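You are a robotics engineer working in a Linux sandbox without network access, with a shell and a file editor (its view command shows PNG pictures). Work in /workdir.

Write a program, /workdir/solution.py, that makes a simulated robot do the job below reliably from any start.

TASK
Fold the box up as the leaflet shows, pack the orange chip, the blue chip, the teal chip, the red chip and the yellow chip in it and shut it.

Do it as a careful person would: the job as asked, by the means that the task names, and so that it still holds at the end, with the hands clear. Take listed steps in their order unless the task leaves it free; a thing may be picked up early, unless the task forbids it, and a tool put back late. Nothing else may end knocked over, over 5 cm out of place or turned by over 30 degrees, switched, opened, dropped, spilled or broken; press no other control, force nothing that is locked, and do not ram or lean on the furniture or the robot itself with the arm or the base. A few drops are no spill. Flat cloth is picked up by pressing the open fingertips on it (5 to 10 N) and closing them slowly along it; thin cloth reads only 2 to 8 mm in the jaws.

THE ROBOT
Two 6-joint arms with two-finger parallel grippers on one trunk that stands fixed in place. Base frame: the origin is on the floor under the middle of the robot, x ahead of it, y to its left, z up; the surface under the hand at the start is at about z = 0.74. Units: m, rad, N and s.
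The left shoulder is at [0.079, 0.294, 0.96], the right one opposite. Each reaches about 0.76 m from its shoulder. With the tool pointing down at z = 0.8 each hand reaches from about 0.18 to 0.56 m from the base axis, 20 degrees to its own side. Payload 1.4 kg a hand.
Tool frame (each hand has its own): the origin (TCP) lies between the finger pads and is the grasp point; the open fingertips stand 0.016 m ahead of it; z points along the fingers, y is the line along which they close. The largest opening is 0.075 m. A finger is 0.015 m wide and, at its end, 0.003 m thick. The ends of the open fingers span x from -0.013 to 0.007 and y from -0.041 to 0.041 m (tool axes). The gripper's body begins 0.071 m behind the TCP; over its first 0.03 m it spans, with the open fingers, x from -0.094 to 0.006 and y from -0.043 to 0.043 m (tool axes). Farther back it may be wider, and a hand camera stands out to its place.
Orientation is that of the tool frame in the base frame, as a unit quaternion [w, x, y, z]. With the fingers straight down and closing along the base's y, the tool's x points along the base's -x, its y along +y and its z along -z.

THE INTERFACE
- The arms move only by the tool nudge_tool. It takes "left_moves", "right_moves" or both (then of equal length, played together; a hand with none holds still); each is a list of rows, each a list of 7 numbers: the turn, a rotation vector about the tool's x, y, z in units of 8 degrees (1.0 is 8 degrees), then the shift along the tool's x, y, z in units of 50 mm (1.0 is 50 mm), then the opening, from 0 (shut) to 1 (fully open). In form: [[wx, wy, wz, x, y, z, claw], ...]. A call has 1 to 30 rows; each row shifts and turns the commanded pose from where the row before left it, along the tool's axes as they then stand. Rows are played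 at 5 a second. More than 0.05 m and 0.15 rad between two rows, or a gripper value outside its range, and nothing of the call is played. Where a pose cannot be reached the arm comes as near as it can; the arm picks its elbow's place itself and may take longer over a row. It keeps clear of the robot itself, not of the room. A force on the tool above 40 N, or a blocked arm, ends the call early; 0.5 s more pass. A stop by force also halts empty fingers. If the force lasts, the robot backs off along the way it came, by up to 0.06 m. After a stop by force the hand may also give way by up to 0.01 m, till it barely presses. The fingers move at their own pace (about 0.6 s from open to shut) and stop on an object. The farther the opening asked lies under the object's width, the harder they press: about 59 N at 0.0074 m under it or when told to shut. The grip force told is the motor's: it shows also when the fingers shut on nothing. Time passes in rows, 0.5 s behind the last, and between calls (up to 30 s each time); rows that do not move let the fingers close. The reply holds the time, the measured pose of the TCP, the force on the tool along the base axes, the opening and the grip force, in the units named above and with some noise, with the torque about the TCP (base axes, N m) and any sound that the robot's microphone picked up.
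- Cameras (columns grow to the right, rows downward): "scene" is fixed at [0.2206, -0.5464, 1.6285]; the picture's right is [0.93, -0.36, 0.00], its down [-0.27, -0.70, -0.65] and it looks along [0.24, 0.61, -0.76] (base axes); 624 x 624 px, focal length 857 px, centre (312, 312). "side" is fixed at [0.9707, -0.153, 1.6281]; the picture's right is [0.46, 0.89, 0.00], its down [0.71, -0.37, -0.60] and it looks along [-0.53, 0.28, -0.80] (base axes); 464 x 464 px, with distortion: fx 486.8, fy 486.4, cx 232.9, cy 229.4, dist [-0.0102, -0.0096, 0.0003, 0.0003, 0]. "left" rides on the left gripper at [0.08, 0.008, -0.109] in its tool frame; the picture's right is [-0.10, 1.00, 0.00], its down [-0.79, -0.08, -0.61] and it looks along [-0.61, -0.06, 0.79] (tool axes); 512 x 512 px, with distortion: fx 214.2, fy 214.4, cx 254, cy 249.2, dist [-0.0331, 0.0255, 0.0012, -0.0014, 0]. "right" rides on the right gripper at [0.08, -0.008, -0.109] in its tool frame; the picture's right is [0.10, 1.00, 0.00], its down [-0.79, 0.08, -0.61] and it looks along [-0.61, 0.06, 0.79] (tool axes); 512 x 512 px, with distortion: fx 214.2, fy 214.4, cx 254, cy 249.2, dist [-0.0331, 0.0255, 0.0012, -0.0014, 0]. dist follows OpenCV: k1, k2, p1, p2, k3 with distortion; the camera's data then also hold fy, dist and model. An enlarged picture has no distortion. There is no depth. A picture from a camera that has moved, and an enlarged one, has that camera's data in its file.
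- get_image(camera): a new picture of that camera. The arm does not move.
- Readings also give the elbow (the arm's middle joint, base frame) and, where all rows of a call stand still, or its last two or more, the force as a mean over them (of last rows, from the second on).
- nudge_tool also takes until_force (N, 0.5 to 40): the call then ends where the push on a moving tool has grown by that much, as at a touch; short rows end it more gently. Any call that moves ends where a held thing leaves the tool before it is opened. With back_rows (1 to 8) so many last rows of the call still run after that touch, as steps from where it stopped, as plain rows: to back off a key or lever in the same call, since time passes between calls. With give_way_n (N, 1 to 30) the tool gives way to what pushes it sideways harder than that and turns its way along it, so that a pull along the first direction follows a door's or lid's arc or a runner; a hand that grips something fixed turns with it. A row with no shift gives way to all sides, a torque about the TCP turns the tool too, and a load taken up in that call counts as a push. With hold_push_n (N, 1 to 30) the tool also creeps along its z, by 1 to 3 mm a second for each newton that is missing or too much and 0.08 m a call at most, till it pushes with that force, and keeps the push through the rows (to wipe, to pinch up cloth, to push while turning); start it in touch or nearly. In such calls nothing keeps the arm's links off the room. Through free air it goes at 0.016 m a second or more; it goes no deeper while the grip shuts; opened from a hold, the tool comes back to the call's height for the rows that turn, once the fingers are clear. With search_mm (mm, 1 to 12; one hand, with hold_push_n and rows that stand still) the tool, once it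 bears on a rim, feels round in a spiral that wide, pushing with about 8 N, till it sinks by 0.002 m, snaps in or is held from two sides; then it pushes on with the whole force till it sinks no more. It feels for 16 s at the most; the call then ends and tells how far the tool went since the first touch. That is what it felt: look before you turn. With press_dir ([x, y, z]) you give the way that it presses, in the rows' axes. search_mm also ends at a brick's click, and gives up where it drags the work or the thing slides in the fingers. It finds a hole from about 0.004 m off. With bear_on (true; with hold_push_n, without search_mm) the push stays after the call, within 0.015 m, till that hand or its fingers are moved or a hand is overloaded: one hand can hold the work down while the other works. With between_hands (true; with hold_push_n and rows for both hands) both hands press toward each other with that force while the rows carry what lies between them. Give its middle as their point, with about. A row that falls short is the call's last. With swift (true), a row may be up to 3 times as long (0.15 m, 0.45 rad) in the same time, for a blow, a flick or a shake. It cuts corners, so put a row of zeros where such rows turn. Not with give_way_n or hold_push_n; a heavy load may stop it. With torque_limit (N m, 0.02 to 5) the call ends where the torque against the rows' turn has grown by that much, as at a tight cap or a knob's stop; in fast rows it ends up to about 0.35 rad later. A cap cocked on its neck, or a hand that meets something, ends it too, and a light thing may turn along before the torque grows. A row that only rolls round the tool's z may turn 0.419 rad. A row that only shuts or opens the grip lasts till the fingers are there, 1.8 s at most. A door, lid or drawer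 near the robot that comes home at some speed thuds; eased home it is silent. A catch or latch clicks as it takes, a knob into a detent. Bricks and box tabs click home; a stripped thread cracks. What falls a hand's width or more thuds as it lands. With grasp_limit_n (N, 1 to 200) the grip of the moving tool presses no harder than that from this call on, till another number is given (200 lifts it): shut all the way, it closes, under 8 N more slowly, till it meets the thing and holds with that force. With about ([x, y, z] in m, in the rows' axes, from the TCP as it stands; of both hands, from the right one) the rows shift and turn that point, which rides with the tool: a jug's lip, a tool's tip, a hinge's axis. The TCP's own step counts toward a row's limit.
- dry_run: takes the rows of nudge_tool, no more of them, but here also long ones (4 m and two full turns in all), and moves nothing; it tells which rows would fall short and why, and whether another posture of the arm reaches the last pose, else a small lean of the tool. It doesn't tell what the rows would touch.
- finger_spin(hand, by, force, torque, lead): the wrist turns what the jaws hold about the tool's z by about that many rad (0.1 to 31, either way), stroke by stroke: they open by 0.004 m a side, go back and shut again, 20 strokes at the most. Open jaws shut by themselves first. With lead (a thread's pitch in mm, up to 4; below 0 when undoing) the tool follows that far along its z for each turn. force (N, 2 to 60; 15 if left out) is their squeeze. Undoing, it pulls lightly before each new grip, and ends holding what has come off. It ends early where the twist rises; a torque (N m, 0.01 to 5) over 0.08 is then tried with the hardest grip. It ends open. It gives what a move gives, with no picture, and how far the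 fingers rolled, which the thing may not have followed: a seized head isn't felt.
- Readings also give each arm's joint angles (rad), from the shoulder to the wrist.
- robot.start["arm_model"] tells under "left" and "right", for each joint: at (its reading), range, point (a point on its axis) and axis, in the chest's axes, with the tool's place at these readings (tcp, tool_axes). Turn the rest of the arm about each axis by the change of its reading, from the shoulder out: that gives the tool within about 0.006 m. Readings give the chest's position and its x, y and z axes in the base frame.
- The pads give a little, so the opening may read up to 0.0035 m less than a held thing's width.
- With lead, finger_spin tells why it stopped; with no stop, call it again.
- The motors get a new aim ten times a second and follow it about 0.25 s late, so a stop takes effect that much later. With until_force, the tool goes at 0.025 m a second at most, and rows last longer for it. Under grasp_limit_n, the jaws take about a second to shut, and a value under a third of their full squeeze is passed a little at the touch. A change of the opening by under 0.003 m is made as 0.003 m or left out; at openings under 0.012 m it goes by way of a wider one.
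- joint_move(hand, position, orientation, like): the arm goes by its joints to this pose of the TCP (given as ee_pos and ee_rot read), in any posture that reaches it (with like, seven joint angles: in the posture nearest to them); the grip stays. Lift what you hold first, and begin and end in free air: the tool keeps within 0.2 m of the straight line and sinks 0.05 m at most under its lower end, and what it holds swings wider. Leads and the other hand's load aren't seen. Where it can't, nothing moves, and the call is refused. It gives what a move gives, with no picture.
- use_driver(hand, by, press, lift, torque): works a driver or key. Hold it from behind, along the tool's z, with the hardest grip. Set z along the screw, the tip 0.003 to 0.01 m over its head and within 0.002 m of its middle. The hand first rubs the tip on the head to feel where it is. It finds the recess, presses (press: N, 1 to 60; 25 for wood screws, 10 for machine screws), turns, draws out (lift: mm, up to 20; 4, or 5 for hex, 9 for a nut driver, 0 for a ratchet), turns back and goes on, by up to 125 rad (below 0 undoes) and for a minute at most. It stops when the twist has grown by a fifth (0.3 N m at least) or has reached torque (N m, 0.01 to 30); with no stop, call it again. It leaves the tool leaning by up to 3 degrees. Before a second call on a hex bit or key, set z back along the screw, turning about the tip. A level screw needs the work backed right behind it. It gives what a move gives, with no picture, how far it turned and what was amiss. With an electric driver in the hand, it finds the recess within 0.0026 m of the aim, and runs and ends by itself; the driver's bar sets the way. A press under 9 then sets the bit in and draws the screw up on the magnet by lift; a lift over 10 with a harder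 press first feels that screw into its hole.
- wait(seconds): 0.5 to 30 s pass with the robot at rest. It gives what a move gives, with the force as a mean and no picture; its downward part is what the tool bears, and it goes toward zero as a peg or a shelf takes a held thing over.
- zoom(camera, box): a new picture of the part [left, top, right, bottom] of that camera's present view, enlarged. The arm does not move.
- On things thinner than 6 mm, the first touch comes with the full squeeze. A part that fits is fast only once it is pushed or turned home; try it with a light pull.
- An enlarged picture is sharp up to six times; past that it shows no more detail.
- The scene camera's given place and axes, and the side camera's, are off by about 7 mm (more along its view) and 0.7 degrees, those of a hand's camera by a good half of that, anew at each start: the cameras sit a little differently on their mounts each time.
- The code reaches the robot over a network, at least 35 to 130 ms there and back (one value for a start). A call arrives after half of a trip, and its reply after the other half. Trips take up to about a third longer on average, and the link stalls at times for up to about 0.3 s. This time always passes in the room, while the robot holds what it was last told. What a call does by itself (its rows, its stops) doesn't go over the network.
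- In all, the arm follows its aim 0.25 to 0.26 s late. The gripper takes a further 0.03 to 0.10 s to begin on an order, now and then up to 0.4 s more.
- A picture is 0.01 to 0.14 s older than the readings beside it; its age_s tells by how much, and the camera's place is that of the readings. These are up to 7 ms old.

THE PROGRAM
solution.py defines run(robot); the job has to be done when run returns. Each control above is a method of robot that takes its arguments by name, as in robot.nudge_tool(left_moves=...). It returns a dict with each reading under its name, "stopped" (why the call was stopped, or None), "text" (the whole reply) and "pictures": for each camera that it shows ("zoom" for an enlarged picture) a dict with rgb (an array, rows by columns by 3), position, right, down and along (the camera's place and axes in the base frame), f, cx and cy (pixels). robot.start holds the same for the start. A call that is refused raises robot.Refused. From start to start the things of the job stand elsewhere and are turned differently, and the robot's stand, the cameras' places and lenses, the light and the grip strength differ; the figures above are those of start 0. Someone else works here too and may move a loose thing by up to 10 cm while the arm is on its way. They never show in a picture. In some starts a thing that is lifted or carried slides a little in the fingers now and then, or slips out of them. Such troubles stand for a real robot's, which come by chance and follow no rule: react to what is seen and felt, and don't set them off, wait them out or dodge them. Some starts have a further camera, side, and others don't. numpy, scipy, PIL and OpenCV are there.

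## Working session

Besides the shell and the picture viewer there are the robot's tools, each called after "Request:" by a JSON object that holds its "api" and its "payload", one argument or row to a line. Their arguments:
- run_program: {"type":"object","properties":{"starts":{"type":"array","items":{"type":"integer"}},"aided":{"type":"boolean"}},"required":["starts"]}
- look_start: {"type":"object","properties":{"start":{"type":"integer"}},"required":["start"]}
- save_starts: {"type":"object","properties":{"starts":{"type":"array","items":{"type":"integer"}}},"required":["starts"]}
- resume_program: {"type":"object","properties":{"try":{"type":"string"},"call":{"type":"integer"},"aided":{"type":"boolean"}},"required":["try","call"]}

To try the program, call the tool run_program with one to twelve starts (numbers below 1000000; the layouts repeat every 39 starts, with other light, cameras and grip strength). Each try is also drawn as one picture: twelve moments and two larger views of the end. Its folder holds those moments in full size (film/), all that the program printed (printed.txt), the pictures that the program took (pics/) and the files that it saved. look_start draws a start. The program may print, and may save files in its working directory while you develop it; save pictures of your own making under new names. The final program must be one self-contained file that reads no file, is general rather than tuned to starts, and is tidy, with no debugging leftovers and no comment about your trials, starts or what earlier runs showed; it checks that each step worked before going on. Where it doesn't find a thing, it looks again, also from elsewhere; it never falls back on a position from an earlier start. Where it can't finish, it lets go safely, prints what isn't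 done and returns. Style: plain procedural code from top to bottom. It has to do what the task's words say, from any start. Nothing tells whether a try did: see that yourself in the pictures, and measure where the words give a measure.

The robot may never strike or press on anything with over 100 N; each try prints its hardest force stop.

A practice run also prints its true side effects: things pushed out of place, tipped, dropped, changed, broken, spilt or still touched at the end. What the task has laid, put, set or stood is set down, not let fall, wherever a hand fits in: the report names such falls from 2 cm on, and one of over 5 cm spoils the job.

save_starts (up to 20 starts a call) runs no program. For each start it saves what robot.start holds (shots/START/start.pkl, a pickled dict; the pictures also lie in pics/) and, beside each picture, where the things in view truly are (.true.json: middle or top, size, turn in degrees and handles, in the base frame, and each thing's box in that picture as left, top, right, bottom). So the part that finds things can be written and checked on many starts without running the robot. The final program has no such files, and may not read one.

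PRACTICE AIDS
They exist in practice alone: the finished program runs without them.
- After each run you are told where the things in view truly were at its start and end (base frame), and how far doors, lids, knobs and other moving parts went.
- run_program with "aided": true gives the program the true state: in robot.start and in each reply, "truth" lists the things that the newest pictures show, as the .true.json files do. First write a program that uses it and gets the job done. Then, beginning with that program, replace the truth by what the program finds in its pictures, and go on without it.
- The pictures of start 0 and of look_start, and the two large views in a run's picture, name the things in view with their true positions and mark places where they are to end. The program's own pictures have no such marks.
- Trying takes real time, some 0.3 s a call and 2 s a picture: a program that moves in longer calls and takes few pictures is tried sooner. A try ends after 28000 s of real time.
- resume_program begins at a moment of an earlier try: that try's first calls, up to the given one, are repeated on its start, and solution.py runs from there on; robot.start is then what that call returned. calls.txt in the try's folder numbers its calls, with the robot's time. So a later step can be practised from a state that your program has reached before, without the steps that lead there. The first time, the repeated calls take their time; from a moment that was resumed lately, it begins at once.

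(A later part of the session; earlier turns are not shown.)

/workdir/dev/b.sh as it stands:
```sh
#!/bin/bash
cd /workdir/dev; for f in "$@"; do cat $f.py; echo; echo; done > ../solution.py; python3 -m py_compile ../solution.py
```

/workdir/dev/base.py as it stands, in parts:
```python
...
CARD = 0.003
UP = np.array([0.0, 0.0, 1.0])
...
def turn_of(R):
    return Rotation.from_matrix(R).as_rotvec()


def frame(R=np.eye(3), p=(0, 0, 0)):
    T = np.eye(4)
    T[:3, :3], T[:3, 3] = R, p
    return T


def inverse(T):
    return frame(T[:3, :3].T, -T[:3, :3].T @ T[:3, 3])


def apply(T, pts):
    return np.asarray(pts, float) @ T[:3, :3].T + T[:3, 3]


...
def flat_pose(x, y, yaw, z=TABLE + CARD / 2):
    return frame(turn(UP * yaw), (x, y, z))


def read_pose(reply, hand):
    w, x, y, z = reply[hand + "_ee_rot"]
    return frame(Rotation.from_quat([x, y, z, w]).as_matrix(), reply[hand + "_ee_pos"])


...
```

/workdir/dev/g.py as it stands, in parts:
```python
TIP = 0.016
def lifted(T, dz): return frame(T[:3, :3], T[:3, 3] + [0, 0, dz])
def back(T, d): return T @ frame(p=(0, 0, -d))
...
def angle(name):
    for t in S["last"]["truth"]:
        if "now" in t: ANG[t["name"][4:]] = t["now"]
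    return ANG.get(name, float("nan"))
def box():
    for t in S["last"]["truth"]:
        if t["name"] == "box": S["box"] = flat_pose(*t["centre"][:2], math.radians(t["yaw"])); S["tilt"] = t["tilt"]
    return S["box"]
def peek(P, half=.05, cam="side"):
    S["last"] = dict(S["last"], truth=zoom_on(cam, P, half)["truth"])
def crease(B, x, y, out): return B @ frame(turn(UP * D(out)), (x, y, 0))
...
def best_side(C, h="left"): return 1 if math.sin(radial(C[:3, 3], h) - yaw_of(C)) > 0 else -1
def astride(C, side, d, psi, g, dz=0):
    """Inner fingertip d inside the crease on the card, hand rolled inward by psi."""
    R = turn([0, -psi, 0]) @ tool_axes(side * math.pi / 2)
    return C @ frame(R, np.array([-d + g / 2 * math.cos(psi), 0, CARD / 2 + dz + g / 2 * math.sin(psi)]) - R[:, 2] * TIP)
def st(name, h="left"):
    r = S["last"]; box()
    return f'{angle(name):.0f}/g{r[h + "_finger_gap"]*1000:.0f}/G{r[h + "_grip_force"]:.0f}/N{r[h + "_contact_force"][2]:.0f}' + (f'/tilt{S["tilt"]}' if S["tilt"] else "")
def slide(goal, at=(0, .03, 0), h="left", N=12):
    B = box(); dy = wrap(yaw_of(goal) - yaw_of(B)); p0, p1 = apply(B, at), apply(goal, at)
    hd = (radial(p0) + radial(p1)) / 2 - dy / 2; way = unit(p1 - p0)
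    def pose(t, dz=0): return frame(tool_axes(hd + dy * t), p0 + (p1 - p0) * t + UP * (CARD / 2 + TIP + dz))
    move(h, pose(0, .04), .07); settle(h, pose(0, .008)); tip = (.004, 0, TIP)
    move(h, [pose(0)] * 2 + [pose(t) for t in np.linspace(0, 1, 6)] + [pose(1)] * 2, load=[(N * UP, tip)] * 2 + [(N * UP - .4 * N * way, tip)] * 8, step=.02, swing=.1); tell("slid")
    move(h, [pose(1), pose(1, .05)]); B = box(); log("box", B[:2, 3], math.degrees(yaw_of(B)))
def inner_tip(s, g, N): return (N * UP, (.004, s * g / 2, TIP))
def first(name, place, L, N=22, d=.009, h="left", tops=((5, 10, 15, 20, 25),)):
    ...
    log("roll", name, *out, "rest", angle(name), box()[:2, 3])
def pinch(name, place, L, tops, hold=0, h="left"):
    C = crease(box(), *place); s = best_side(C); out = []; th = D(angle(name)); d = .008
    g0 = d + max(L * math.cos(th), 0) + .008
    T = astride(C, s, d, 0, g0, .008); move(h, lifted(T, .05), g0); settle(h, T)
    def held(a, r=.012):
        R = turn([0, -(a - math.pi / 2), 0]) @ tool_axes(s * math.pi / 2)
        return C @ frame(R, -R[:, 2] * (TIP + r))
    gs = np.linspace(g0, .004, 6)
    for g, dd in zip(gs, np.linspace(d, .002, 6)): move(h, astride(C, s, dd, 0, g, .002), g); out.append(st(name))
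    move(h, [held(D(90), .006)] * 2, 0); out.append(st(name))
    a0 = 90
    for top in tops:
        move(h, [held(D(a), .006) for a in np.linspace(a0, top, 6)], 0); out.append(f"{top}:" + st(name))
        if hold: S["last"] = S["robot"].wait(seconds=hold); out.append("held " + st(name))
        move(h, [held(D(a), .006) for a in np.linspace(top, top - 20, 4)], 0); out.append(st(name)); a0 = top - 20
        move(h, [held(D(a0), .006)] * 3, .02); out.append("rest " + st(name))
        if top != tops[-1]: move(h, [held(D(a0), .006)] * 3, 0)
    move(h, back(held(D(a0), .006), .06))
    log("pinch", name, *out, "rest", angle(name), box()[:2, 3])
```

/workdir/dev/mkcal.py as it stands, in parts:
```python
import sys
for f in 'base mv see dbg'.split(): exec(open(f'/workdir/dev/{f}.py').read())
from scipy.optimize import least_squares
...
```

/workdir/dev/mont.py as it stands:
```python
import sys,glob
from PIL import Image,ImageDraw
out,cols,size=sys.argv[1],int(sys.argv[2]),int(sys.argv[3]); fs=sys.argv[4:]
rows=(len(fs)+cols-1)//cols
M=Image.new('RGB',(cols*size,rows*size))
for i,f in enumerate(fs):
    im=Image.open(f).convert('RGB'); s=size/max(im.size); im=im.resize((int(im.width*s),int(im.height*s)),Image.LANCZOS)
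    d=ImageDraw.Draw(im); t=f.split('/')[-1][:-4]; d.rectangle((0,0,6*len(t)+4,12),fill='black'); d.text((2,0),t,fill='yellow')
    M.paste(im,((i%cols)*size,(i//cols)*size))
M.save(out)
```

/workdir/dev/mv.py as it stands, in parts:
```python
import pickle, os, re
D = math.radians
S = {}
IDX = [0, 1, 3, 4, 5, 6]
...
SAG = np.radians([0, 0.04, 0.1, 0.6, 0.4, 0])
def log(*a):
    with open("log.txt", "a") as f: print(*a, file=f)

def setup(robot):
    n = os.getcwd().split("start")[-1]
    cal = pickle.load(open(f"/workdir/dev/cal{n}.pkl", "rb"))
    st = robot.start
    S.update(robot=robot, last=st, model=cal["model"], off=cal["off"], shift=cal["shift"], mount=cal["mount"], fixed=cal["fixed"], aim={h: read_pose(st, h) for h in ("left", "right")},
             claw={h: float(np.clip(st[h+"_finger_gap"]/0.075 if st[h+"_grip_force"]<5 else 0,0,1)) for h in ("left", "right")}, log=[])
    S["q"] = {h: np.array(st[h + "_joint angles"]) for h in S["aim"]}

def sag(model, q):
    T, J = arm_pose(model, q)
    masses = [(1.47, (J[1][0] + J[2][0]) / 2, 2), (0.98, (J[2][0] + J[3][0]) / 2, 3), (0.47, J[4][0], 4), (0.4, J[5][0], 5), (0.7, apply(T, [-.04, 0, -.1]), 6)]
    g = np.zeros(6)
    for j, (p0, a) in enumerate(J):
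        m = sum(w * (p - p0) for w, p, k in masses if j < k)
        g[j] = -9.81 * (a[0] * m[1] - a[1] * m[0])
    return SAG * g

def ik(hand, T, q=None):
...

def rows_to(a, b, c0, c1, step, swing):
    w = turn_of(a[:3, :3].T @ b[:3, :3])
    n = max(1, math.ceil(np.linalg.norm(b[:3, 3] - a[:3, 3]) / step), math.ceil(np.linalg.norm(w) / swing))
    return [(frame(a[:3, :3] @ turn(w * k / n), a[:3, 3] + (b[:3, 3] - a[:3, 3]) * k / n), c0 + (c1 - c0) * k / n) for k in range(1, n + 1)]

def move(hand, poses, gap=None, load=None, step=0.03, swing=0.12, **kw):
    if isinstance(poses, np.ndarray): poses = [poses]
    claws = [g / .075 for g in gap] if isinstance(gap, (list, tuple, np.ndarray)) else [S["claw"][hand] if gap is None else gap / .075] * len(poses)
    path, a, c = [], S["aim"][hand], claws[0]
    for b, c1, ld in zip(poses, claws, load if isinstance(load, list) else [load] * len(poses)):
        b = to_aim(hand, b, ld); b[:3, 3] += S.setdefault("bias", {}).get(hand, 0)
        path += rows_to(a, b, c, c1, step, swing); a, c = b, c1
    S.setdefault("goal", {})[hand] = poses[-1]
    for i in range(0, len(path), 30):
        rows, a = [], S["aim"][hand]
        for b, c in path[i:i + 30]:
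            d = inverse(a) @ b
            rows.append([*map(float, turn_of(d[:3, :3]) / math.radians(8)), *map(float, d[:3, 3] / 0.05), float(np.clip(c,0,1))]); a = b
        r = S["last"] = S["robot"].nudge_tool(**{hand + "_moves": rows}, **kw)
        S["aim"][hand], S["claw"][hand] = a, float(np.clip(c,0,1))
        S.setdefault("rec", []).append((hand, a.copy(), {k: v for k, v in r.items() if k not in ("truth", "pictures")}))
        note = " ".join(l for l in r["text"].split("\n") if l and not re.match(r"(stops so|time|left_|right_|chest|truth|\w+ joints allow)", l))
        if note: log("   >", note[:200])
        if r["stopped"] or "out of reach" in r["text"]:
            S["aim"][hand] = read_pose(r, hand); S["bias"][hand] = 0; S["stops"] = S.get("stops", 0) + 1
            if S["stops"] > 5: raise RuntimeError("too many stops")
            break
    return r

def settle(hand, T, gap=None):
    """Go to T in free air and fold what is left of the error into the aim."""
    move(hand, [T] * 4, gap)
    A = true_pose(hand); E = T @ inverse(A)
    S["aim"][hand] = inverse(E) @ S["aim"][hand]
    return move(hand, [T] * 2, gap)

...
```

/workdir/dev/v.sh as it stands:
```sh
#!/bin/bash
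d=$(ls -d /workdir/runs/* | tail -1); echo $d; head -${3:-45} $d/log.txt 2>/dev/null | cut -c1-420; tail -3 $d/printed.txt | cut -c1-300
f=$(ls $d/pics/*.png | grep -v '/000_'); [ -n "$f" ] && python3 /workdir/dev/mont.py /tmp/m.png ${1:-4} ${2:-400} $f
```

```bash
cd /workdir/dev; cp mv.py mv_old.py; sed -i "s/'base mv see dbg'/'base mv_old see dbg'/" mkcal.py; python3 - <<'EOF'
s=open('mv.py').read()
a=s.index('def sag('); b=s.index('def rows_to(')
s=s[:a]+'''def sag(T, J):
    masses = [(1.47, (J[1][0] + J[2][0]) / 2, 2), (0.98, (J[2][0] + J[3][0]) / 2, 3), (0.87, J[4][0], 4), (0.7, apply(T, [-.04, 0, -.1]), 6)]
    m = np.array([sum(w * (p - p0) for w, p, k in masses if j < k) for j, (p0, a) in enumerate(J)]); a = np.array([a for p, a in J])
    return SAG * -9.81 * (a[:, 0] * m[:, 1] - a[:, 1] * m[:, 0])

def true_pose(hand, r=None):
    q = ik(hand, read_pose(r or S["last"], hand))
    return S["shift"][hand] @ fk(hand, q + S["off"][hand] + sag(*fk(hand, q)))[0]

SOFT = np.array([.0038, .0035, .005, .06, .057, .1])
def to_aim(hand, T, load=None):
    q = ik(hand, inverse(S["shift"][hand]) @ T)
    if q is None: raise RuntimeError(f"too far {hand} {T[:3, 3].round(3)}")
    A, J = fk(hand, q)
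    give = 0 if load is None else SOFT * [np.cross(apply(A, load[1]) - p, load[0]) @ a for p, a in J]
    q = q - S["off"][hand] - sag(A, J) - give
    if (q < LOW).any() or (q > HIGH).any(): raise RuntimeError(f"out of reach {hand} {T[:3, 3].round(3)} {q.round(2)}")
    return fk(hand, q)[0]

'''+s[b:]
s=s.replace('''    S["q"] = {h: np.array(st[h + "_joint angles"]) for h in S["aim"]}
''','''    if "own" not in cal: S["off"]["right"] = S["off"]["right"] * [-1, 1, 1, 1, -1, -1]
''').replace("D = math.radians\n","")
s=s.replace('''        S.setdefault("rec", []).append((hand, a.copy(), {k: v for k, v in r.items() if k not in ("truth", "pictures")}))\n''','')
open('mv.py','w').write(s)
s=open('g.py').read()
a=s.index('def inner_tip('); b=s.index('def pinch(')
s=s[:a]+'''def inner_tip(s, g, N, share=1): return (N * UP, (.004, s * g * (share - .5), TIP))
def land(h, C, s, d, psi, g, N, share):
    T = astride(C, s, d, psi, g)
    move(h, lifted(T, .05), g); settle(h, lifted(T, .006))
    move(h, [lifted(T, -.001)] * 2 + [T] * 3, load=[None, None] + [inner_tip(s, g, N * k, share) for k in (.5, 1, 1)])
def roll(name, place, L, d=.02, top=30, N=25, G=9, h="left", parts=3, step=5):
    C = crease(box(), *place); s = best_side(C); out = []; th = D(max(angle(name), 0))
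    g0 = d + L * math.cos(th); low = max(0, 1 - L * math.sin(th) / .006); psi0 = -low * CARD / g0
    depth = L * math.sin(th - psi0) - d * math.sin(psi0)
    def gap(psi): return d * math.cos(psi) + math.sqrt(max(L * L - (depth + d * math.sin(psi)) ** 2, 1e-4))
    land(h, C, s, d + .003, psi0, g0 + .008, N, 1 - .25 * low); out.append(st(name))
    move(h, [astride(C, s, d + .003, psi0, g0 + .003)] * 2, 0, inner_tip(s, g0, N, 1 - .25 * low), grasp_limit_n=G); out.append(st(name))
    for part in np.array_split(np.arange(psi0 + D(step), D(top) + .01, D(step)), parts):
        move(h, [astride(C, s, d, psi, gap(psi)) for psi in part], 0, [inner_tip(s, gap(psi), N) for psi in part]); psi = part[-1]
        out.append(f"{math.degrees(psi):.0f}:" + st(name))
    g = min(.075, gap(psi) + .015)
    move(h, [astride(C, s, d, psi - D(10), g, .002)], g, grasp_limit_n=200); move(h, astride(C, s, d, 0, .075, .06), .075)
    log("roll", name, *out, "rest", angle(name), box()[:2, 3])
'''+s[b:]
s=s.replace("step=.02, swing=.1","step=.012, swing=.06").replace('''move(h, [pose(0)] * 2 + [pose(t)''','''move(h, [pose(0, -.001)] * 2); move(h, [pose(0)] * 2 + [pose(t)''')
open('g.py','w').write(s)
EOF
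cat > e4.py <<'EOF'
def run(robot):
    setup(robot); box()
    slide(flat_pose(.40, .25, 0))
    for name, place, L, goal, kw in (("left side", (-.0965, 0, 180), .045, None, {}), ("right side", (.0965, 0, 0), .045, (.34, .25), dict(parts=1)),
                               ("right lid wing", (.0923, .19, 0), .037, (.34, .13), dict(G=12)), ("lid flap", (0, .2422, 90), .0366, (.39, .10), dict(parts=1, G=7)), ("left lid wing", (-.0923, .19, 180), .037, None, dict(parts=1, G=12))):
        if goal: slide(flat_pose(*goal, 0), at=(0, .1, 0))
        peek(crease(box(), *place)[:3, 3])
        for k in range(3):
            if angle(name) > 50: break
            roll(name, place, L, d=.012 if angle(name) < 3 else .02, **kw)
    peek(box()[:3, 3], .25)
EOF
./b.sh base kin mv g e4; python3 -c "
import pickle; print(pickle.load(open('cal12.pkl','rb'))['model']['right']['axis'], pickle.load(open('cal12.pkl','rb'))['model']['left']['axis'])"
```

```text
[[0.0, 0.0, 1.0], [-0.0993, 0.9951, 0.0], [0.0, 0.0, 0.0], [-0.0993, 0.9951, 0.0], [-0.0993, 0.9951, 0.0], [-0.995, -0.0993, -0.0057], [0.0048, 0.009, -0.9999]] [[0.0, 0.0, -1.0], [0.7501, 0.6613, 0.0], [0.0, 0.0, 0.0], [0.7501, 0.6613, 0.0], [0.7501, 0.6613, 0.0], [0.6613, -0.7501, 0.0082], [-0.0108, 0.0014, 0.9999]]
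```

Request:
{"api": "run_program", "payload": {
  "starts": [12],
  "aided": true
}}

```text
start 12: the program ran to its end; ended at 240 s after 162 calls; force stops 1, the hardest at 41 N; side effects: none; picture: runs/027_start12/film.png
truly, at the start (base frame, m): box middle [0.392, 0.09, 0.741], turned 3.0 degrees; orange chip middle [0.257, -0.189, 0.757], turned -89.0 degrees; box inside top [0.392, 0.092, 0.743], turned 3.0 degrees; blue chip middle [0.297, -0.281, 0.757], turned -94.0 degrees; teal chip middle [0.345, -0.193, 0.757], turned -92.0 degrees; red chip middle [0.385, -0.284, 0.757], turned -88.0 degrees; yellow chip middle [0.433, -0.196, 0.757], turned -95.0 degrees; chip board middle [0.343, -0.238, 0.744], turned -92.0 degrees; box left front ear middle [0.278, -0.011, 0.741], turned to -0.0 degrees (shut 90.0, open 0.0); box left side middle [0.273, 0.083, 0.741], turned to 0.0 degrees (shut 90.0, open 0.0); box front wall middle [0.397, -0.002, 0.741], turned to -0.0 degrees (shut 90.0, open 0.0); box wall top middle [0.398, -0.028, 0.741], turned to -0.0 degrees (shut 90.0, open 0.0); box inner wall middle [0.4, -0.053, 0.741], turned to 0.0 degrees (shut 90.0, open 0.0); box left back ear middle [0.268, 0.174, 0.741], turned to 0.0 degrees (shut 90.0, open 0.0); yellow cloth middle [0.461, -0.409, 0.757], its own corners [[0.449, -0.427, 0.754], [0.337, -0.405, 0.749], [0.501, -0.349, 0.741], [0.576, -0.455, 0.741]], 28% lying open; box back wall middle [0.386, 0.182, 0.741], turned to -0.0 degrees (shut 90.0, open 0.0)
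truly, at the end (base frame, m): box middle [0.384, 0.105, 0.742], turned -3.0 degrees; orange chip middle [0.257, -0.189, 0.757], turned -89.0 degrees; box inside top [0.384, 0.107, 0.743], turned -3.0 degrees; blue chip middle [0.297, -0.281, 0.757], turned -94.0 degrees; teal chip middle [0.345, -0.193, 0.757], turned -92.0 degrees; red chip middle [0.385, -0.284, 0.757], turned -88.0 degrees; yellow chip middle [0.433, -0.196, 0.757], turned -95.0 degrees; box left lid wing middle [0.286, 0.291, 0.751], turned to 33.1 degrees (shut 90.0, open 0.0); box left back ear middle [0.272, 0.201, 0.752], turned to 0.3 degrees (shut 90.0, open 0.0); box lid middle [0.392, 0.283, 0.742], turned to 0.1 degrees (shut 90.0, open 0.0); box lid flap middle [0.395, 0.363, 0.751], turned to 30.2 degrees (shut 90.0, open 0.0); box back wall middle [0.388, 0.197, 0.742], turned to -0.1 degrees (shut 90.0, open 0.0); box left side middle [0.268, 0.11, 0.752], turned to 28.3 degrees (shut 90.0, open 0.0); chip board middle [0.343, -0.238, 0.744], turned -92.0 degrees; box right lid wing middle [0.498, 0.281, 0.75], turned to 30.4 degrees (shut 90.0, open 0.0); box right back ear middle [0.506, 0.191, 0.746], turned to 0.4 degrees (shut 90.0, open 0.0)
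truly, parts that move: box left front ear turns from 90 (shut) to 0 (open) degrees: -0 at the start, -0 to -0 on the way, 0 at the end; box left side turns from 90 (shut) to 0 (open) degrees: 0 at the start, 0 to 62.4 on the way, 28.3 at the end; box front wall turns from 90 (shut) to 0 (open) degrees: -0 at the start, -0 to 0.1 on the way, 0.1 at the end; box wall top turns from 90 (shut) to 0 (open) degrees: -0 at the start, -0 to -0 on the way, 0 at the end; box inner wall turns from 90 (shut) to 0 (open) degrees: 0 at the start, 0 to 0 on the way, 0 at the end; box left back ear turns from 90 (shut) to 0 (open) degrees: 0 at the start, 0 to 0.3 on the way, 0.3 at the end; box back wall turns from 90 (shut) to 0 (open) degrees: -0 at the start, -0.2 to 0.2 on the way, -0.1 at the end; box right side turns from 90 (shut) to 0 (open) degrees: 0 at the start, 0 to 59.3 on the way, 11.9 at the end
```

```bash
cd /workdir/dev; ./v.sh 5 300
```

```text
/workdir/runs/027_start12
slid 10.8s err [ 0.3  0.8 -2.5] [ 0. -0.  0.] F [ 2. -7. 14.] gap 69.5 0.0   box [0.4, 0.227, 0.741] 5 tilt 0
box [0.4   0.228] 5.0
roll left side 0/g65/G0/N24 0/g55/G8/N26 7:12/g54/G10/N25 17:24/g53/G6/N24 27:37/g52/G5/N22 rest 13.2 [0.398 0.227]
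roll left side 13/g72/G0/N26 13/g61/G8/N25 10:27/g58/G13/N23 20:38/g52/G9/N22 30:43/g43/G4/N16 rest 21.0 [0.407 0.229]
roll left side 21/g70/G0/N26 21/g60/G14/N27 10:35/g58/G9/N27 20:50/g55/G7/N27 30:62/g52/G7/N25 rest 28.8 [0.406 0.229]
slid 65.8s err [ 6.4 -0.5 -3.1] [ 0. -2.  1.] F [ 8. -4. 19.] gap 69.5 0.0  Llidwing=1 Lside=29 box [0.36, 0.248, 0.741] 3 tilt 0
box [0.358 0.249] 4.0
roll right side 0/g64/G0/N29 0/g62/G19/N27 27:11/g41/G0/N26 rest 11.3 [0.362 0.248]
roll right side 10/g72/G0/N27 11/g71/G11/N28 30:59/g61/G7/N29 rest 25.6 [0.363 0.248]
   > stopped in row 6 (left hand): the force on the tool passed its limit at 41 N (the readings are from after the stop); the commanded pose is now the measured one
roll right side 0/g68/G0/N30 0/g62/G8/N29 30:11/g30/G0/N15 rest 11.1 [0.373 0.247]
slid 114.0s err [ 0.8  2.2 -2. ] [ 0.  0. -0.] F [ 1.  7. 16.] gap 69.3 0.0  Llidwing=1 Rlidwing=1 Lside=28 Rside=12 box [0.344, 0.14, 0.741] 1 tilt 0
box [0.344 0.139] 1.0
roll right lid wing 1/g56/G0/N27 1/g53/G9/N27 7:15/g52/G13/N29 17:30/g51/G7/N28 27:44/g48/G9/N26 rest 17.8 [0.346 0.14 ]
roll right lid wing 0/g63/G0/N28 0/g58/G8/N27 10:9/g21/G0/N29 20:9/g0/G5/N29 30:9/g0/G4/N27 rest 9.1 [0.35  0.143]
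roll right lid wing 9/g64/G0/N27 14/g62/G13/N27 10:30/g61/G12/N27 20:49/g56/G10/N27 30:63/g48/G6/N25 rest 30.4 [0.348 0.143]
slid 170.0s err [-1.3  0.6 -2.1] [-0.  0. -1.] F [-6.  4. 11.] gap 69.9 0.1  Rlidwing=30 Llidwing=1 Lside=28 Rside=12 box [0.383, 0.106, 0.741] -2 tilt 0
box [0.383 0.106] -2.0
roll lid flap 0/g57/G0/N28 0/g55/G5/N27 27:0/g27/G0/N27 rest 0.4 [0.383 0.106]
roll lid flap 0/g56/G0/N26 0/g54/G5/N27 27:41/g48/G10/N28 rest 15.0 [0.383 0.108]
roll lid flap 15/g63/G0/N25 15/g59/G10/N26 30:66/g49/G7/N26 rest 30.2 [0.383 0.108]
roll left lid wing 1/g56/G0/N21 1/g48/G5/N26 27:39/g42/G8/N21 rest 14.8 [0.382 0.107]
roll left lid wing 15/g64/G0/N24 15/g53/G15/N24 30:60/g45/G7/N24 rest 26.2 [0.382 0.106]
roll left lid wing 26/g61/G0/N24 26/g49/G11/N24 30:72/g38/G4/N21 rest 33.1 [0.384 0.105]
```

```bash
cd /workdir/dev; grep -n "" ../runs/027_start12/calls.txt | tail -3 | cut -c1-200; cat >> g.py <<'EOF'
def over(name, place, L, d=.025, psi1=42, N=25, G=10, gaps=(.03, .022, .016, .012), h="left", hold=0):
    C = crease(box(), *place); s = best_side(C); out = []; th = D(max(angle(name), 0))
    g0 = d + L * math.cos(th); depth = L * math.sin(th)
    def gap(psi): return d * math.cos(psi) + math.sqrt(max(L * L - (depth + d * math.sin(psi)) ** 2, 1e-4))
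    land(h, C, s, d + .001, 0, g0 + .010, N, 1); out.append(st(name))
    move(h, [astride(C, s, d + .001, 0, g0 + .003)] * 2, 0, inner_tip(s, g0, N), grasp_limit_n=G); out.append(st(name))
    for part in np.array_split(np.arange(D(6), D(psi1) + .01, D(6)), 2):
        move(h, [astride(C, s, d, psi, gap(psi)) for psi in part], 0, [inner_tip(s, gap(psi), N) for psi in part]); psi = part[-1]
        out.append(f"{math.degrees(psi):.0f}:" + st(name))
    for g in gaps:
        if g < S["last"][h + "_finger_gap"] - .002:
            move(h, [astride(C, s, d, psi, g)] * 2, g, inner_tip(s, g, N), grasp_limit_n=200); out.append(st(name))
    if hold: S["last"] = S["robot"].wait(seconds=hold); out.append("held " + st(name))
    peek(C[:3, 3], .08); peek(C[:3, 3], .08, "scene")
    move(h, [astride(C, s, d, psi, g, .002) for g in (.04, .06, .075)], [.04, .06, .075]); out.append(st(name)); move(h, [back(astride(C, s, d, psi, .075), .06), astride(C, s, d, 0, .075, .07)], .075)
    log("over", name, *out, "rest", angle(name), box()[:2, 3])
EOF
cat > e4.py <<'EOF'
def run(robot):
    setup(robot); box()
    for name, place, L, kw in (("lid flap", (0, .2422, 90), .0366, dict(hold=20, gaps=(.03,))), ("lid flap", (0, .2422, 90), .0366, dict()), ("left lid wing", (-.0923, .19, 180), .037, dict(gaps=(.03, .022))), ("left side", (-.0965, 0, 180), .045, dict(psi1=36))):
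        peek(crease(box(), *place)[:3, 3])
        over(name, place, L, **kw)
    peek(box()[:3, 3], .25)
EOF
./b.sh base kin mv g e4
```

```text
160:160 238.6 s nudge_tool
161:161 239.9 s nudge_tool
162:162 240.0 s zoom
```

Request:
{"api": "resume_program", "payload": {
  "try": "027_start12",
  "call": 162,
  "aided": true
}}

```text
start 12: the program crashed; ended at 305 s after 36 calls; force stops 1, the hardest at 41 N; side effects: sample box flap is still touched; picture: runs/028_start12/film.png
truly, at the start (base frame, m): box middle [0.392, 0.09, 0.741], turned 3.0 degrees; orange chip middle [0.257, -0.189, 0.757], turned -89.0 degrees; box inside top [0.392, 0.092, 0.743], turned 3.0 degrees; blue chip middle [0.297, -0.281, 0.757], turned -94.0 degrees; teal chip middle [0.345, -0.193, 0.757], turned -92.0 degrees; red chip middle [0.385, -0.284, 0.757], turned -88.0 degrees; yellow chip middle [0.433, -0.196, 0.757], turned -95.0 degrees; chip board middle [0.343, -0.238, 0.744], turned -92.0 degrees; box left front ear middle [0.278, -0.011, 0.741], turned to -0.0 degrees (shut 90.0, open 0.0); box left side middle [0.273, 0.083, 0.741], turned to 0.0 degrees (shut 90.0, open 0.0); box front wall middle [0.397, -0.002, 0.741], turned to -0.0 degrees (shut 90.0, open 0.0); box wall top middle [0.398, -0.028, 0.741], turned to -0.0 degrees (shut 90.0, open 0.0); box inner wall middle [0.4, -0.053, 0.741], turned to 0.0 degrees (shut 90.0, open 0.0); box left back ear middle [0.268, 0.174, 0.741], turned to 0.0 degrees (shut 90.0, open 0.0); yellow cloth middle [0.461, -0.409, 0.757], its own corners [[0.449, -0.427, 0.754], [0.337, -0.405, 0.749], [0.501, -0.349, 0.741], [0.576, -0.455, 0.741]], 28% lying open; box back wall middle [0.386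, 0.182, 0.741], turned to -0.0 degrees (shut 90.0, open 0.0)
truly, at the end (base frame, m): box middle [0.389, 0.104, 0.742], turned -2.0 degrees; orange chip middle [0.257, -0.189, 0.757], turned -89.0 degrees; box inside top [0.389, 0.106, 0.743], turned -2.0 degrees; blue chip middle [0.297, -0.281, 0.757], turned -94.0 degrees; teal chip middle [0.345, -0.193, 0.757], turned -92.0 degrees; red chip middle [0.385, -0.284, 0.757], turned -88.0 degrees; yellow chip middle [0.433, -0.196, 0.757], turned -95.0 degrees; box left lid wing middle [0.297, 0.289, 0.757], turned to 64.0 degrees (shut 90.0, open 0.0); box lid middle [0.396, 0.282, 0.742], turned to 0.1 degrees (shut 90.0, open 0.0); box left back ear middle [0.276, 0.2, 0.752], turned to 0.2 degrees (shut 90.0, open 0.0); box lid flap middle [0.399, 0.355, 0.758], turned to 61.7 degrees (shut 90.0, open 0.0); box back wall middle [0.392, 0.196, 0.742], turned to -0.2 degrees (shut 90.0, open 0.0); box left side middle [0.273, 0.109, 0.752], turned to 28.3 degrees (shut 90.0, open 0.0); box right lid wing middle [0.502, 0.281, 0.75], turned to 30.3 degrees (shut 90.0, open 0.0); chip board middle [0.343, -0.238, 0.744], turned -92.0 degrees; box right back ear middle [0.511, 0.191, 0.746], turned to 0.3 degrees (shut 90.0, open 0.0)
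truly, parts that move: box left front ear turns from 90 (shut) to 0 (open) degrees: -0 at the start, -0 to -0 on the way, 0 at the end; box left side turns from 90 (shut) to 0 (open) degrees: 0 at the start, 0 to 62.4 on the way, 28.3 at the end; box front wall turns from 90 (shut) to 0 (open) degrees: -0 at the start, -0 to 0.1 on the way, 0.1 at the end; box wall top turns from 90 (shut) to 0 (open) degrees: -0 at the start, -0 to -0 on the way, 0 at the end; box inner wall turns from 90 (shut) to 0 (open) degrees: 0 at the start, 0 to 0 on the way, 0 at the end; box left back ear turns from 90 (shut) to 0 (open) degrees: 0 at the start, 0 to 0.3 on the way, 0.2 at the end; box back wall turns from 90 (shut) to 0 (open) degrees: -0 at the start, -0.2 to 0.2 on the way, -0.2 at the end; box right side turns from 90 (shut) to 0 (open) degrees: 0 at the start, 0 to 59.3 on the way, 11.9 at the end
Traceback (most recent call last):
  File "solution.py", line 358, in run
    over(name, place, L, **kw)
    ~~~~^^^^^^^^^^^^^^^^^^^^^^
  File "solution.py", line 350, in over
    move(h, [astride(C, s, d, psi, g, .002) for g in (.04, .06, .075)], [.04, .06, .075]); out.append(st(name)); move(h, [back(astride(C, s, d, psi, .075), .06), astride(C, s, d, 0, .075, .07)], .075)
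                                                                                                                 ~~~~^^^^^^^^^^^^^^^^^^^^^^^^^^^^^^^^^^^^^^^^^^^^^^^^^^^^^^^^^^^^^^^^^^^^^^^^^^^^^^^^^^^
  File "solution.py", line 212, in move
    b = to_aim(hand, b, ld); b[:3, 3] += S.setdefault("bias", {}).get(hand, 0)
  File "solution.py", line 199, in to_aim
    if (q < LOW).any() or (q > HIGH).any(): raise RuntimeError(f"out of reach {hand} {T[:3, 3].round(3)} {q.round(2)}")
                                            ^^^^^^^^^^^^^^^^^^^^^^^^^^^^^^^^^^^^^^^^^^^^^^^^^^^^^^^^^^^^^^^^^^^^^^^^^^^
RuntimeError: out of reach left [0.346 0.299 0.825] [-0.08  0.92  1.37  1.62  1.7   1.52]
```

```bash
cd /workdir/dev; ./v.sh 5 300
```

```text
/workdir/runs/028_start12
over lid flap 30/g67/G0/N25 31/g60/G13/N24 24:78/g48/G2/N28 42:123/g27/G0/N29 held 157/g9/G13/N21 94/g75/G0/N-1 rest 94.2 [0.385 0.106]
   > stopped in row 3 (left hand): the held thing left the tool; the commanded pose is now the measured one
over lid flap 94/g33/G0/N26 100/g28/G13/N26 24:152/g16/G13/N24 42:151/g7/G11/N6 94/g75/G0/N4 rest 94.5 [0.384 0.108]
    if (q < LOW).any() or (q > HIGH).any(): raise RuntimeError(f"out of reach {hand} {T[:3, 3].round(3)} {q.round(2)}")
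                                            ^^^^^^^^^^^^^^^^^^^^^^^^^^^^^^^^^^^^^^^^^^^^^^^^^^^^^^^^^^^^^^^^^^^^^^^^^^^
RuntimeError: out of reach left [0.346 0.299 0.825] [-0.08  0.92  1.37  1.62  1.7   1.52]
```

View /tmp/m.png

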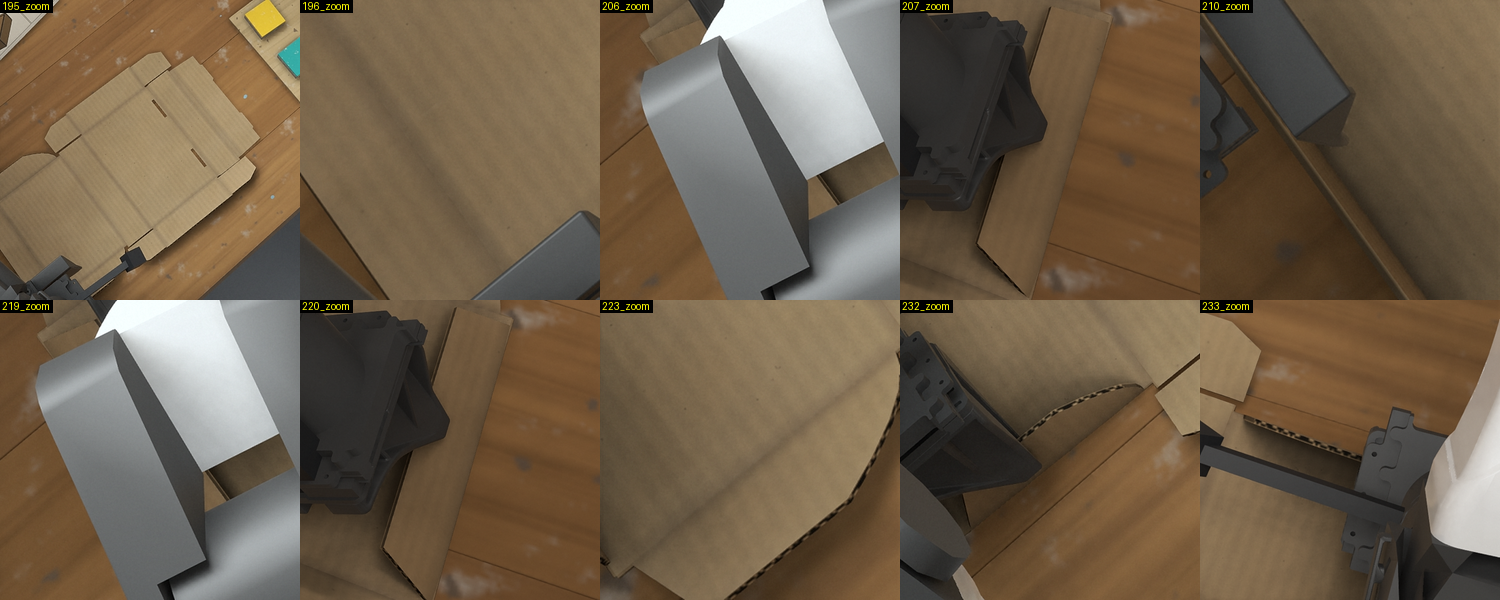

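```bash
cd /workdir/dev
python3 - <<'EOF'
s=open('g.py').read()
a=s.index('    for g in gaps:\n')
s=s[:a]+'''    for g in gaps:
        move(h, [astride(C, s, d, psi, g)] * 2, g, inner_tip(s, g, N), grasp_limit_n=200); out.append(st(name))
        if hold: S["last"] = S["robot"].wait(seconds=hold); out.append("held " + st(name))
        move(h, [astride(C, s, d, psi, g) for g in np.linspace(g, .06, 4)], np.linspace(g, .06, 4), inner_tip(s, g, N)); out.append("rest " + st(name))
    move(h, [astride(C, s, d, psi, .07, .002), astride(C, s, d, psi / 2, .075, .03), astride(C, s, d, 0, .075, .07)], .075)
    log("over", name, *out, "rest", angle(name), box()[:2, 3])
'''
open('g.py','w').write(s)
EOF
cat > e4.py <<'EOF'
def run(robot):
    setup(robot); box(); S["claw"]["left"] = 1
    for name, place, L, kw in (("left side", (-.0965, 0, 180), .045, dict(psi1=36, gaps=(.036, .03, .024, .018, .012, .006))), ("right lid wing", (.0923, .19, 0), .037, dict(psi1=36, hold=10, gaps=(.036, .03, .024, .018, .012, .006)))):
        if name[0] == "r": slide(flat_pose(.34, .13, 0), at=(0, .1, 0))
        peek(crease(box(), *place)[:3, 3])
        over(name, place, L, **kw)
    peek(box()[:3, 3], .25)
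EOF
./b.sh base kin mv g e4
```

```text
(no output)
```

Request:
{"api": "resume_program", "payload": {
  "try": "027_start12",
  "call": 162,
  "aided": true
}}

```text
start 12: the program ran to its end; ended at 380 s after 55 calls; force stops 3, the hardest at 40 N; side effects: none; picture: runs/029_start12/film.png
truly, at the start (base frame, m): box middle [0.392, 0.09, 0.741], turned 3.0 degrees; orange chip middle [0.257, -0.189, 0.757], turned -89.0 degrees; box inside top [0.392, 0.092, 0.743], turned 3.0 degrees; blue chip middle [0.297, -0.281, 0.757], turned -94.0 degrees; teal chip middle [0.345, -0.193, 0.757], turned -92.0 degrees; red chip middle [0.385, -0.284, 0.757], turned -88.0 degrees; yellow chip middle [0.433, -0.196, 0.757], turned -95.0 degrees; chip board middle [0.343, -0.238, 0.744], turned -92.0 degrees; box left front ear middle [0.278, -0.011, 0.741], turned to -0.0 degrees (shut 90.0, open 0.0); box left side middle [0.273, 0.083, 0.741], turned to 0.0 degrees (shut 90.0, open 0.0); box front wall middle [0.397, -0.002, 0.741], turned to -0.0 degrees (shut 90.0, open 0.0); box wall top middle [0.398, -0.028, 0.741], turned to -0.0 degrees (shut 90.0, open 0.0); box inner wall middle [0.4, -0.053, 0.741], turned to 0.0 degrees (shut 90.0, open 0.0); box left back ear middle [0.268, 0.174, 0.741], turned to 0.0 degrees (shut 90.0, open 0.0); yellow cloth middle [0.461, -0.409, 0.757], its own corners [[0.449, -0.427, 0.754], [0.337, -0.405, 0.749], [0.501, -0.349, 0.741], [0.576, -0.455, 0.741]], 28% lying open; box back wall middle [0.386, 0.182, 0.741], turned to -0.0 degrees (shut 90.0, open 0.0)
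truly, at the end (base frame, m): box middle [0.252, 0.111, 0.742], turned -30.0 degrees; orange chip middle [0.256, -0.234, 0.757], turned -74.0 degrees; box inside top [0.253, 0.113, 0.743], turned -30.0 degrees; blue chip middle [0.307, -0.307, 0.757], turned -87.0 degrees; teal chip middle [0.343, -0.214, 0.757], turned -85.0 degrees; red chip middle [0.395, -0.3, 0.757], turned -81.0 degrees; yellow chip middle [0.43, -0.206, 0.757], turned -87.0 degrees; box right lid wing middle [0.436, 0.214, 0.747], turned to 20.5 degrees (shut 90.0, open 0.0); box right back ear middle [0.4, 0.131, 0.748], turned to 0.4 degrees (shut 90.0, open 0.0); box lid middle [0.342, 0.265, 0.742], turned to 0.1 degrees (shut 90.0, open 0.0); box lid flap middle [0.382, 0.334, 0.75], turned to 29.4 degrees (shut 90.0, open 0.0); box back wall middle [0.298, 0.191, 0.742], turned to -0.2 degrees (shut 90.0, open 0.0); box right side middle [0.354, 0.052, 0.748], turned to 16.6 degrees (shut 90.0, open 0.0); chip board middle [0.347, -0.26, 0.744], turned -84.0 degrees; box left lid wing middle [0.251, 0.322, 0.749], turned to 25.6 degrees (shut 90.0, open 0.0); yellow cloth middle [0.461, -0.409, 0.757], its own corners [[0.449, -0.427, 0.754], [0.337, -0.405, 0.749], [0.501, -0.349, 0.741], [0.576, -0.455, 0.741]], 28% lying open
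truly, parts that move: box left front ear turns from 90 (shut) to 0 (open) degrees: -0 at the start, -0 to -0 on the way, -0 at the end; box left side turns from 90 (shut) to 0 (open) degrees: 0 at the start, 0 to 28.3 on the way, 14.9 at the end; box front wall turns from 90 (shut) to 0 (open) degrees: -0 at the start, -0.2 to -0 on the way, -0.2 at the end; box wall top turns from 90 (shut) to 0 (open) degrees: -0 at the start, -0 to -0 on the way, -0 at the end; box inner wall turns from 90 (shut) to 0 (open) degrees: 0 at the start, 0 to 0 on the way, 0 at the end; box left back ear turns from 90 (shut) to 0 (open) degrees: 0 at the start, -0.9 to 1.9 on the way, 0.5 at the end; box back wall turns from 90 (shut) to 0 (open) degrees: -0 at the start, -1.3 to 3 on the way, -0.2 at the end; box left lid wing turns from 90 (shut) to 0 (open) degrees: 33.1 at the start, 23.4 to 33.1 on the way, 25.6 at the end
```

```bash
cd /workdir/dev; sed -i 's/cut -c1-420/cut -c1-700/' v.sh; ./v.sh 5 300
```

```text
/workdir/runs/029_start12
   > left hand out of reach, approached as far as the arm can: row 5 (row 5: joint 6 at its end (1 is at the shoulder); short by 0.006 m and 0.087 rad)
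   > left hand out of reach, approached as far as the arm can: row 1 (row 1: joint 6 at its end (1 is at the shoulder); short by 0.008 m and 0.122 rad)
   > stopped in row 8 (left hand): the force on the tool passed its limit at 40 N (the readings are from after the stop); the commanded pose is now the measured one
over left side 14/g75/G0/N23/tilt2 13/g66/G1/N22/tilt2 18:14/g37/G0/N18/tilt2 36:5/g1/G2/N14/tilt5 14/g35/G0/N21/tilt3 rest 14/g59/G0/N20/tilt3 14/g29/G0/N21/tilt3 rest 14/g59/G0/N21/tilt3 14/g23/G0/N20/tilt3 rest 14/g59/G0/N19/tilt3 14/g17/G0/N19/tilt3 rest 14/g59/G0/N20/tilt3 13/g10/G0/N19/tilt3 rest 14/g59/G0/N20/tilt3 9/g6/G0/N20/tilt3 rest 14/g59/G0/N20/tilt3 rest 13.8 [ 0.259 -0.045]
   > stopped in row 15 (left hand): the force on the tool passed its limit at 40 N (the readings are from after the stop); the commanded pose is now the measured one
slid 283.2s err [  10.4 -136.7   -0.6] [ -1.  -2. -37.] F [-3.  3.  4.] gap 69.7 0.1 stopped in row 15 (left hand): the force on the tool passed its limit at 40 N (the readings are from after the stop); the commanded pose is now the measured one Lbackear=1 Rbackear=1 Llidwing=26 Rlidwing=30 Lside=15 lidflap=30 Rside=17 box [0.279, 0.018, 0.741] -44 tilt 0
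box [0.272 0.106] -35.0
   > stopped in row 3 (left hand): the force on the tool passed its limit at 40 N (the readings are from after the stop); the commanded pose is now the measured one
over right lid wing 30/g67/G0/N26 31/g60/G13/N27 18:66/g52/G6/N27 36:129/g21/G0/N25 105/g35/G0/N25 held 105/g35/G0/N25 rest 67/g59/G0/N25 45/g32/G11/N23 held 45/g32/G11/N23 rest 42/g59/G0/N22 46/g28/G21/N22 held 46/g28/G20/N23 rest 45/g35/G0/N5 53/g20/G8/N21 held 52/g20/G8/N22 rest 40/g59/G0/N22 48/g18/G31/N26 held 47/g18/G30/N26 rest 0/g59/G0/N24 0/g5/G0/N22 held 0/g5/G0/N22 rest 0/g59/G0/N24 rest 20.5 [0.252 0.111]
```

```bash
cd /workdir/dev; python3 - <<'EOF'
s=open('mv.py').read()
a=s.index('def rows_to('); b=s.index('def move(')
s=s[:a]+'''def rows_to(hand, a, b, c0, c1, step, swing):
    qa, qb = ik(hand, a), ik(hand, b)
    n = max(1, math.ceil(np.linalg.norm(b[:3, 3] - a[:3, 3]) / step), math.ceil(np.linalg.norm(turn_of(a[:3, :3].T @ b[:3, :3])) / swing))
    if n > 3 and qa is not None: n = max(n, math.ceil(abs(qb - qa).max() / swing))
    while True:
        Ts = [frame(fk(hand, qa + (qb - qa) * t)[0][:3, :3], a[:3, 3] + (b[:3, 3] - a[:3, 3]) * t) for t in np.arange(1, n + 1) / n]
        if all(np.linalg.norm(turn_of(p[:3, :3].T @ q[:3, :3])) < .148 for p, q in zip([a] + Ts, Ts)): break
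        n += 1
    return [(T, c0 + (c1 - c0) * (k + 1) / n) for k, T in enumerate(Ts)]

'''+s[b:]
s=s.replace("rows_to(a, b, c, c1","rows_to(hand, a, b, c, c1").replace('''S["stops"] > 5''','''S["stops"] > 1''')
open('mv.py','w').write(s)
s=open('g.py').read()
s=s.replace("N=25, G=10, gaps","N=21, G=9, gaps").replace("N=25, G=9","N=21, G=8")
open('g.py','w').write(s)
EOF
cat > e4.py <<'EOF'
def run(robot):
    setup(robot); box(); S["claw"]["left"] = 1
    for name, place, L, kw in (("left side", (-.0965, 0, 180), .045, dict(psi1=30, gaps=(.018, .012, .006))), ("lid flap", (0, .2422, 90), .0366, dict(psi1=30, hold=20, gaps=(.03,)))):
        peek(crease(box(), *place)[:3, 3])
        over(name, place, L, **kw)
    peek(box()[:3, 3], .25)
EOF
./b.sh base kin mv g e4
```

```text
(no output)
```

Request:
{"api": "resume_program", "payload": {
  "try": "027_start12",
  "call": 162,
  "aided": true
}}

```text
start 12: the program ran to its end; ended at 304 s after 28 calls; force stops 0; side effects: none; picture: runs/030_start12/film.png
truly, at the start (base frame, m): box middle [0.392, 0.09, 0.741], turned 3.0 degrees; orange chip middle [0.257, -0.189, 0.757], turned -89.0 degrees; box inside top [0.392, 0.092, 0.743], turned 3.0 degrees; blue chip middle [0.297, -0.281, 0.757], turned -94.0 degrees; teal chip middle [0.345, -0.193, 0.757], turned -92.0 degrees; red chip middle [0.385, -0.284, 0.757], turned -88.0 degrees; yellow chip middle [0.433, -0.196, 0.757], turned -95.0 degrees; chip board middle [0.343, -0.238, 0.744], turned -92.0 degrees; box left front ear middle [0.278, -0.011, 0.741], turned to -0.0 degrees (shut 90.0, open 0.0); box left side middle [0.273, 0.083, 0.741], turned to 0.0 degrees (shut 90.0, open 0.0); box front wall middle [0.397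, -0.002, 0.741], turned to -0.0 degrees (shut 90.0, open 0.0); box wall top middle [0.398, -0.028, 0.741], turned to -0.0 degrees (shut 90.0, open 0.0); box inner wall middle [0.4, -0.053, 0.741], turned to 0.0 degrees (shut 90.0, open 0.0); box left back ear middle [0.268, 0.174, 0.741], turned to 0.0 degrees (shut 90.0, open 0.0); yellow cloth middle [0.461, -0.409, 0.757], its own corners [[0.449, -0.427, 0.754], [0.337, -0.405, 0.749], [0.501, -0.349, 0.741], [0.576, -0.455, 0.741]], 28% lying open; box back wall middle [0.386, 0.182, 0.741], turned to -0.0 degrees (shut 90.0, open 0.0)
truly, at the end (base frame, m): box middle [0.407, 0.108, 0.742], turned -1.0 degrees; orange chip middle [0.257, -0.189, 0.757], turned -89.0 degrees; box inside top [0.407, 0.109, 0.743], turned -1.0 degrees; blue chip middle [0.297, -0.281, 0.757], turned -94.0 degrees; teal chip middle [0.345, -0.193, 0.757], turned -92.0 degrees; red chip middle [0.385, -0.284, 0.757], turned -88.0 degrees; yellow chip middle [0.433, -0.196, 0.757], turned -95.0 degrees; box lid flap middle [0.411, 0.358, 0.758], turned to 62.6 degrees (shut 90.0, open 0.0); box lid middle [0.41, 0.286, 0.741], turned to 0.0 degrees (shut 90.0, open 0.0); box left lid wing middle [0.304, 0.291, 0.751], turned to 33.0 degrees (shut 90.0, open 0.0); box right lid wing middle [0.516, 0.287, 0.75], turned to 30.3 degrees (shut 90.0, open 0.0); box back wall middle [0.408, 0.2, 0.742], turned to -0.0 degrees (shut 90.0, open 0.0); box left back ear middle [0.295, 0.201, 0.756], turned to 1.0 degrees (shut 90.0, open 0.0); chip board middle [0.343, -0.238, 0.744], turned -92.0 degrees; box right back ear middle [0.527, 0.197, 0.746], turned to 0.2 degrees (shut 90.0, open 0.0); yellow cloth middle [0.461, -0.409, 0.757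], its own corners [[0.449, -0.427, 0.754], [0.337, -0.405, 0.749], [0.501, -0.349, 0.741], [0.576, -0.455, 0.741]], 28% lying open
truly, parts that move: box left front ear turns from 90 (shut) to 0 (open) degrees: -0 at the start, -0 to -0 on the way, 0 at the end; box left side turns from 90 (shut) to 0 (open) degrees: 0 at the start, 0 to 116.1 on the way, 40.7 at the end; box front wall turns from 90 (shut) to 0 (open) degrees: -0 at the start, -0 to 2.8 on the way, 0.5 at the end; box wall top turns from 90 (shut) to 0 (open) degrees: -0 at the start, -0 to -0 on the way, -0 at the end; box inner wall turns from 90 (shut) to 0 (open) degrees: 0 at the start, 0 to 0 on the way, 0 at the end; box left back ear turns from 90 (shut) to 0 (open) degrees: 0 at the start, 0 to 1.1 on the way, 1 at the end; box back wall turns from 90 (shut) to 0 (open) degrees: -0 at the start, -0.1 to 0.2 on the way, -0 at the end; box left lid wing turns from 90 (shut) to 0 (open) degrees: 33.1 at the start, 33 to 33.1 on the way, 33 at the end
```

```bash
cd /workdir/dev; ./v.sh 5 300
```

```text
/workdir/runs/030_start12
over left side 28/g75/G0/N26 28/g61/G12/N26 18:58/g54/G9/N22 30:84/g42/G3/N21 116/g17/G0/N20 rest 59/g59/G0/N22 63/g22/G48/N34 rest 41/g59/G0/N21 52/g25/G51/N32 rest 24/g59/G0/N20/tilt24 rest 40.6 [0.407 0.108]
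over lid flap 30/g67/G0/N23 30/g59/G5/N23 18:64/g51/G6/N27 30:97/g35/G1/N24 106/g29/G0/N22 held 106/g29/G0/N22 rest 63/g59/G0/N24 rest 62.6 [0.407 0.108]
```

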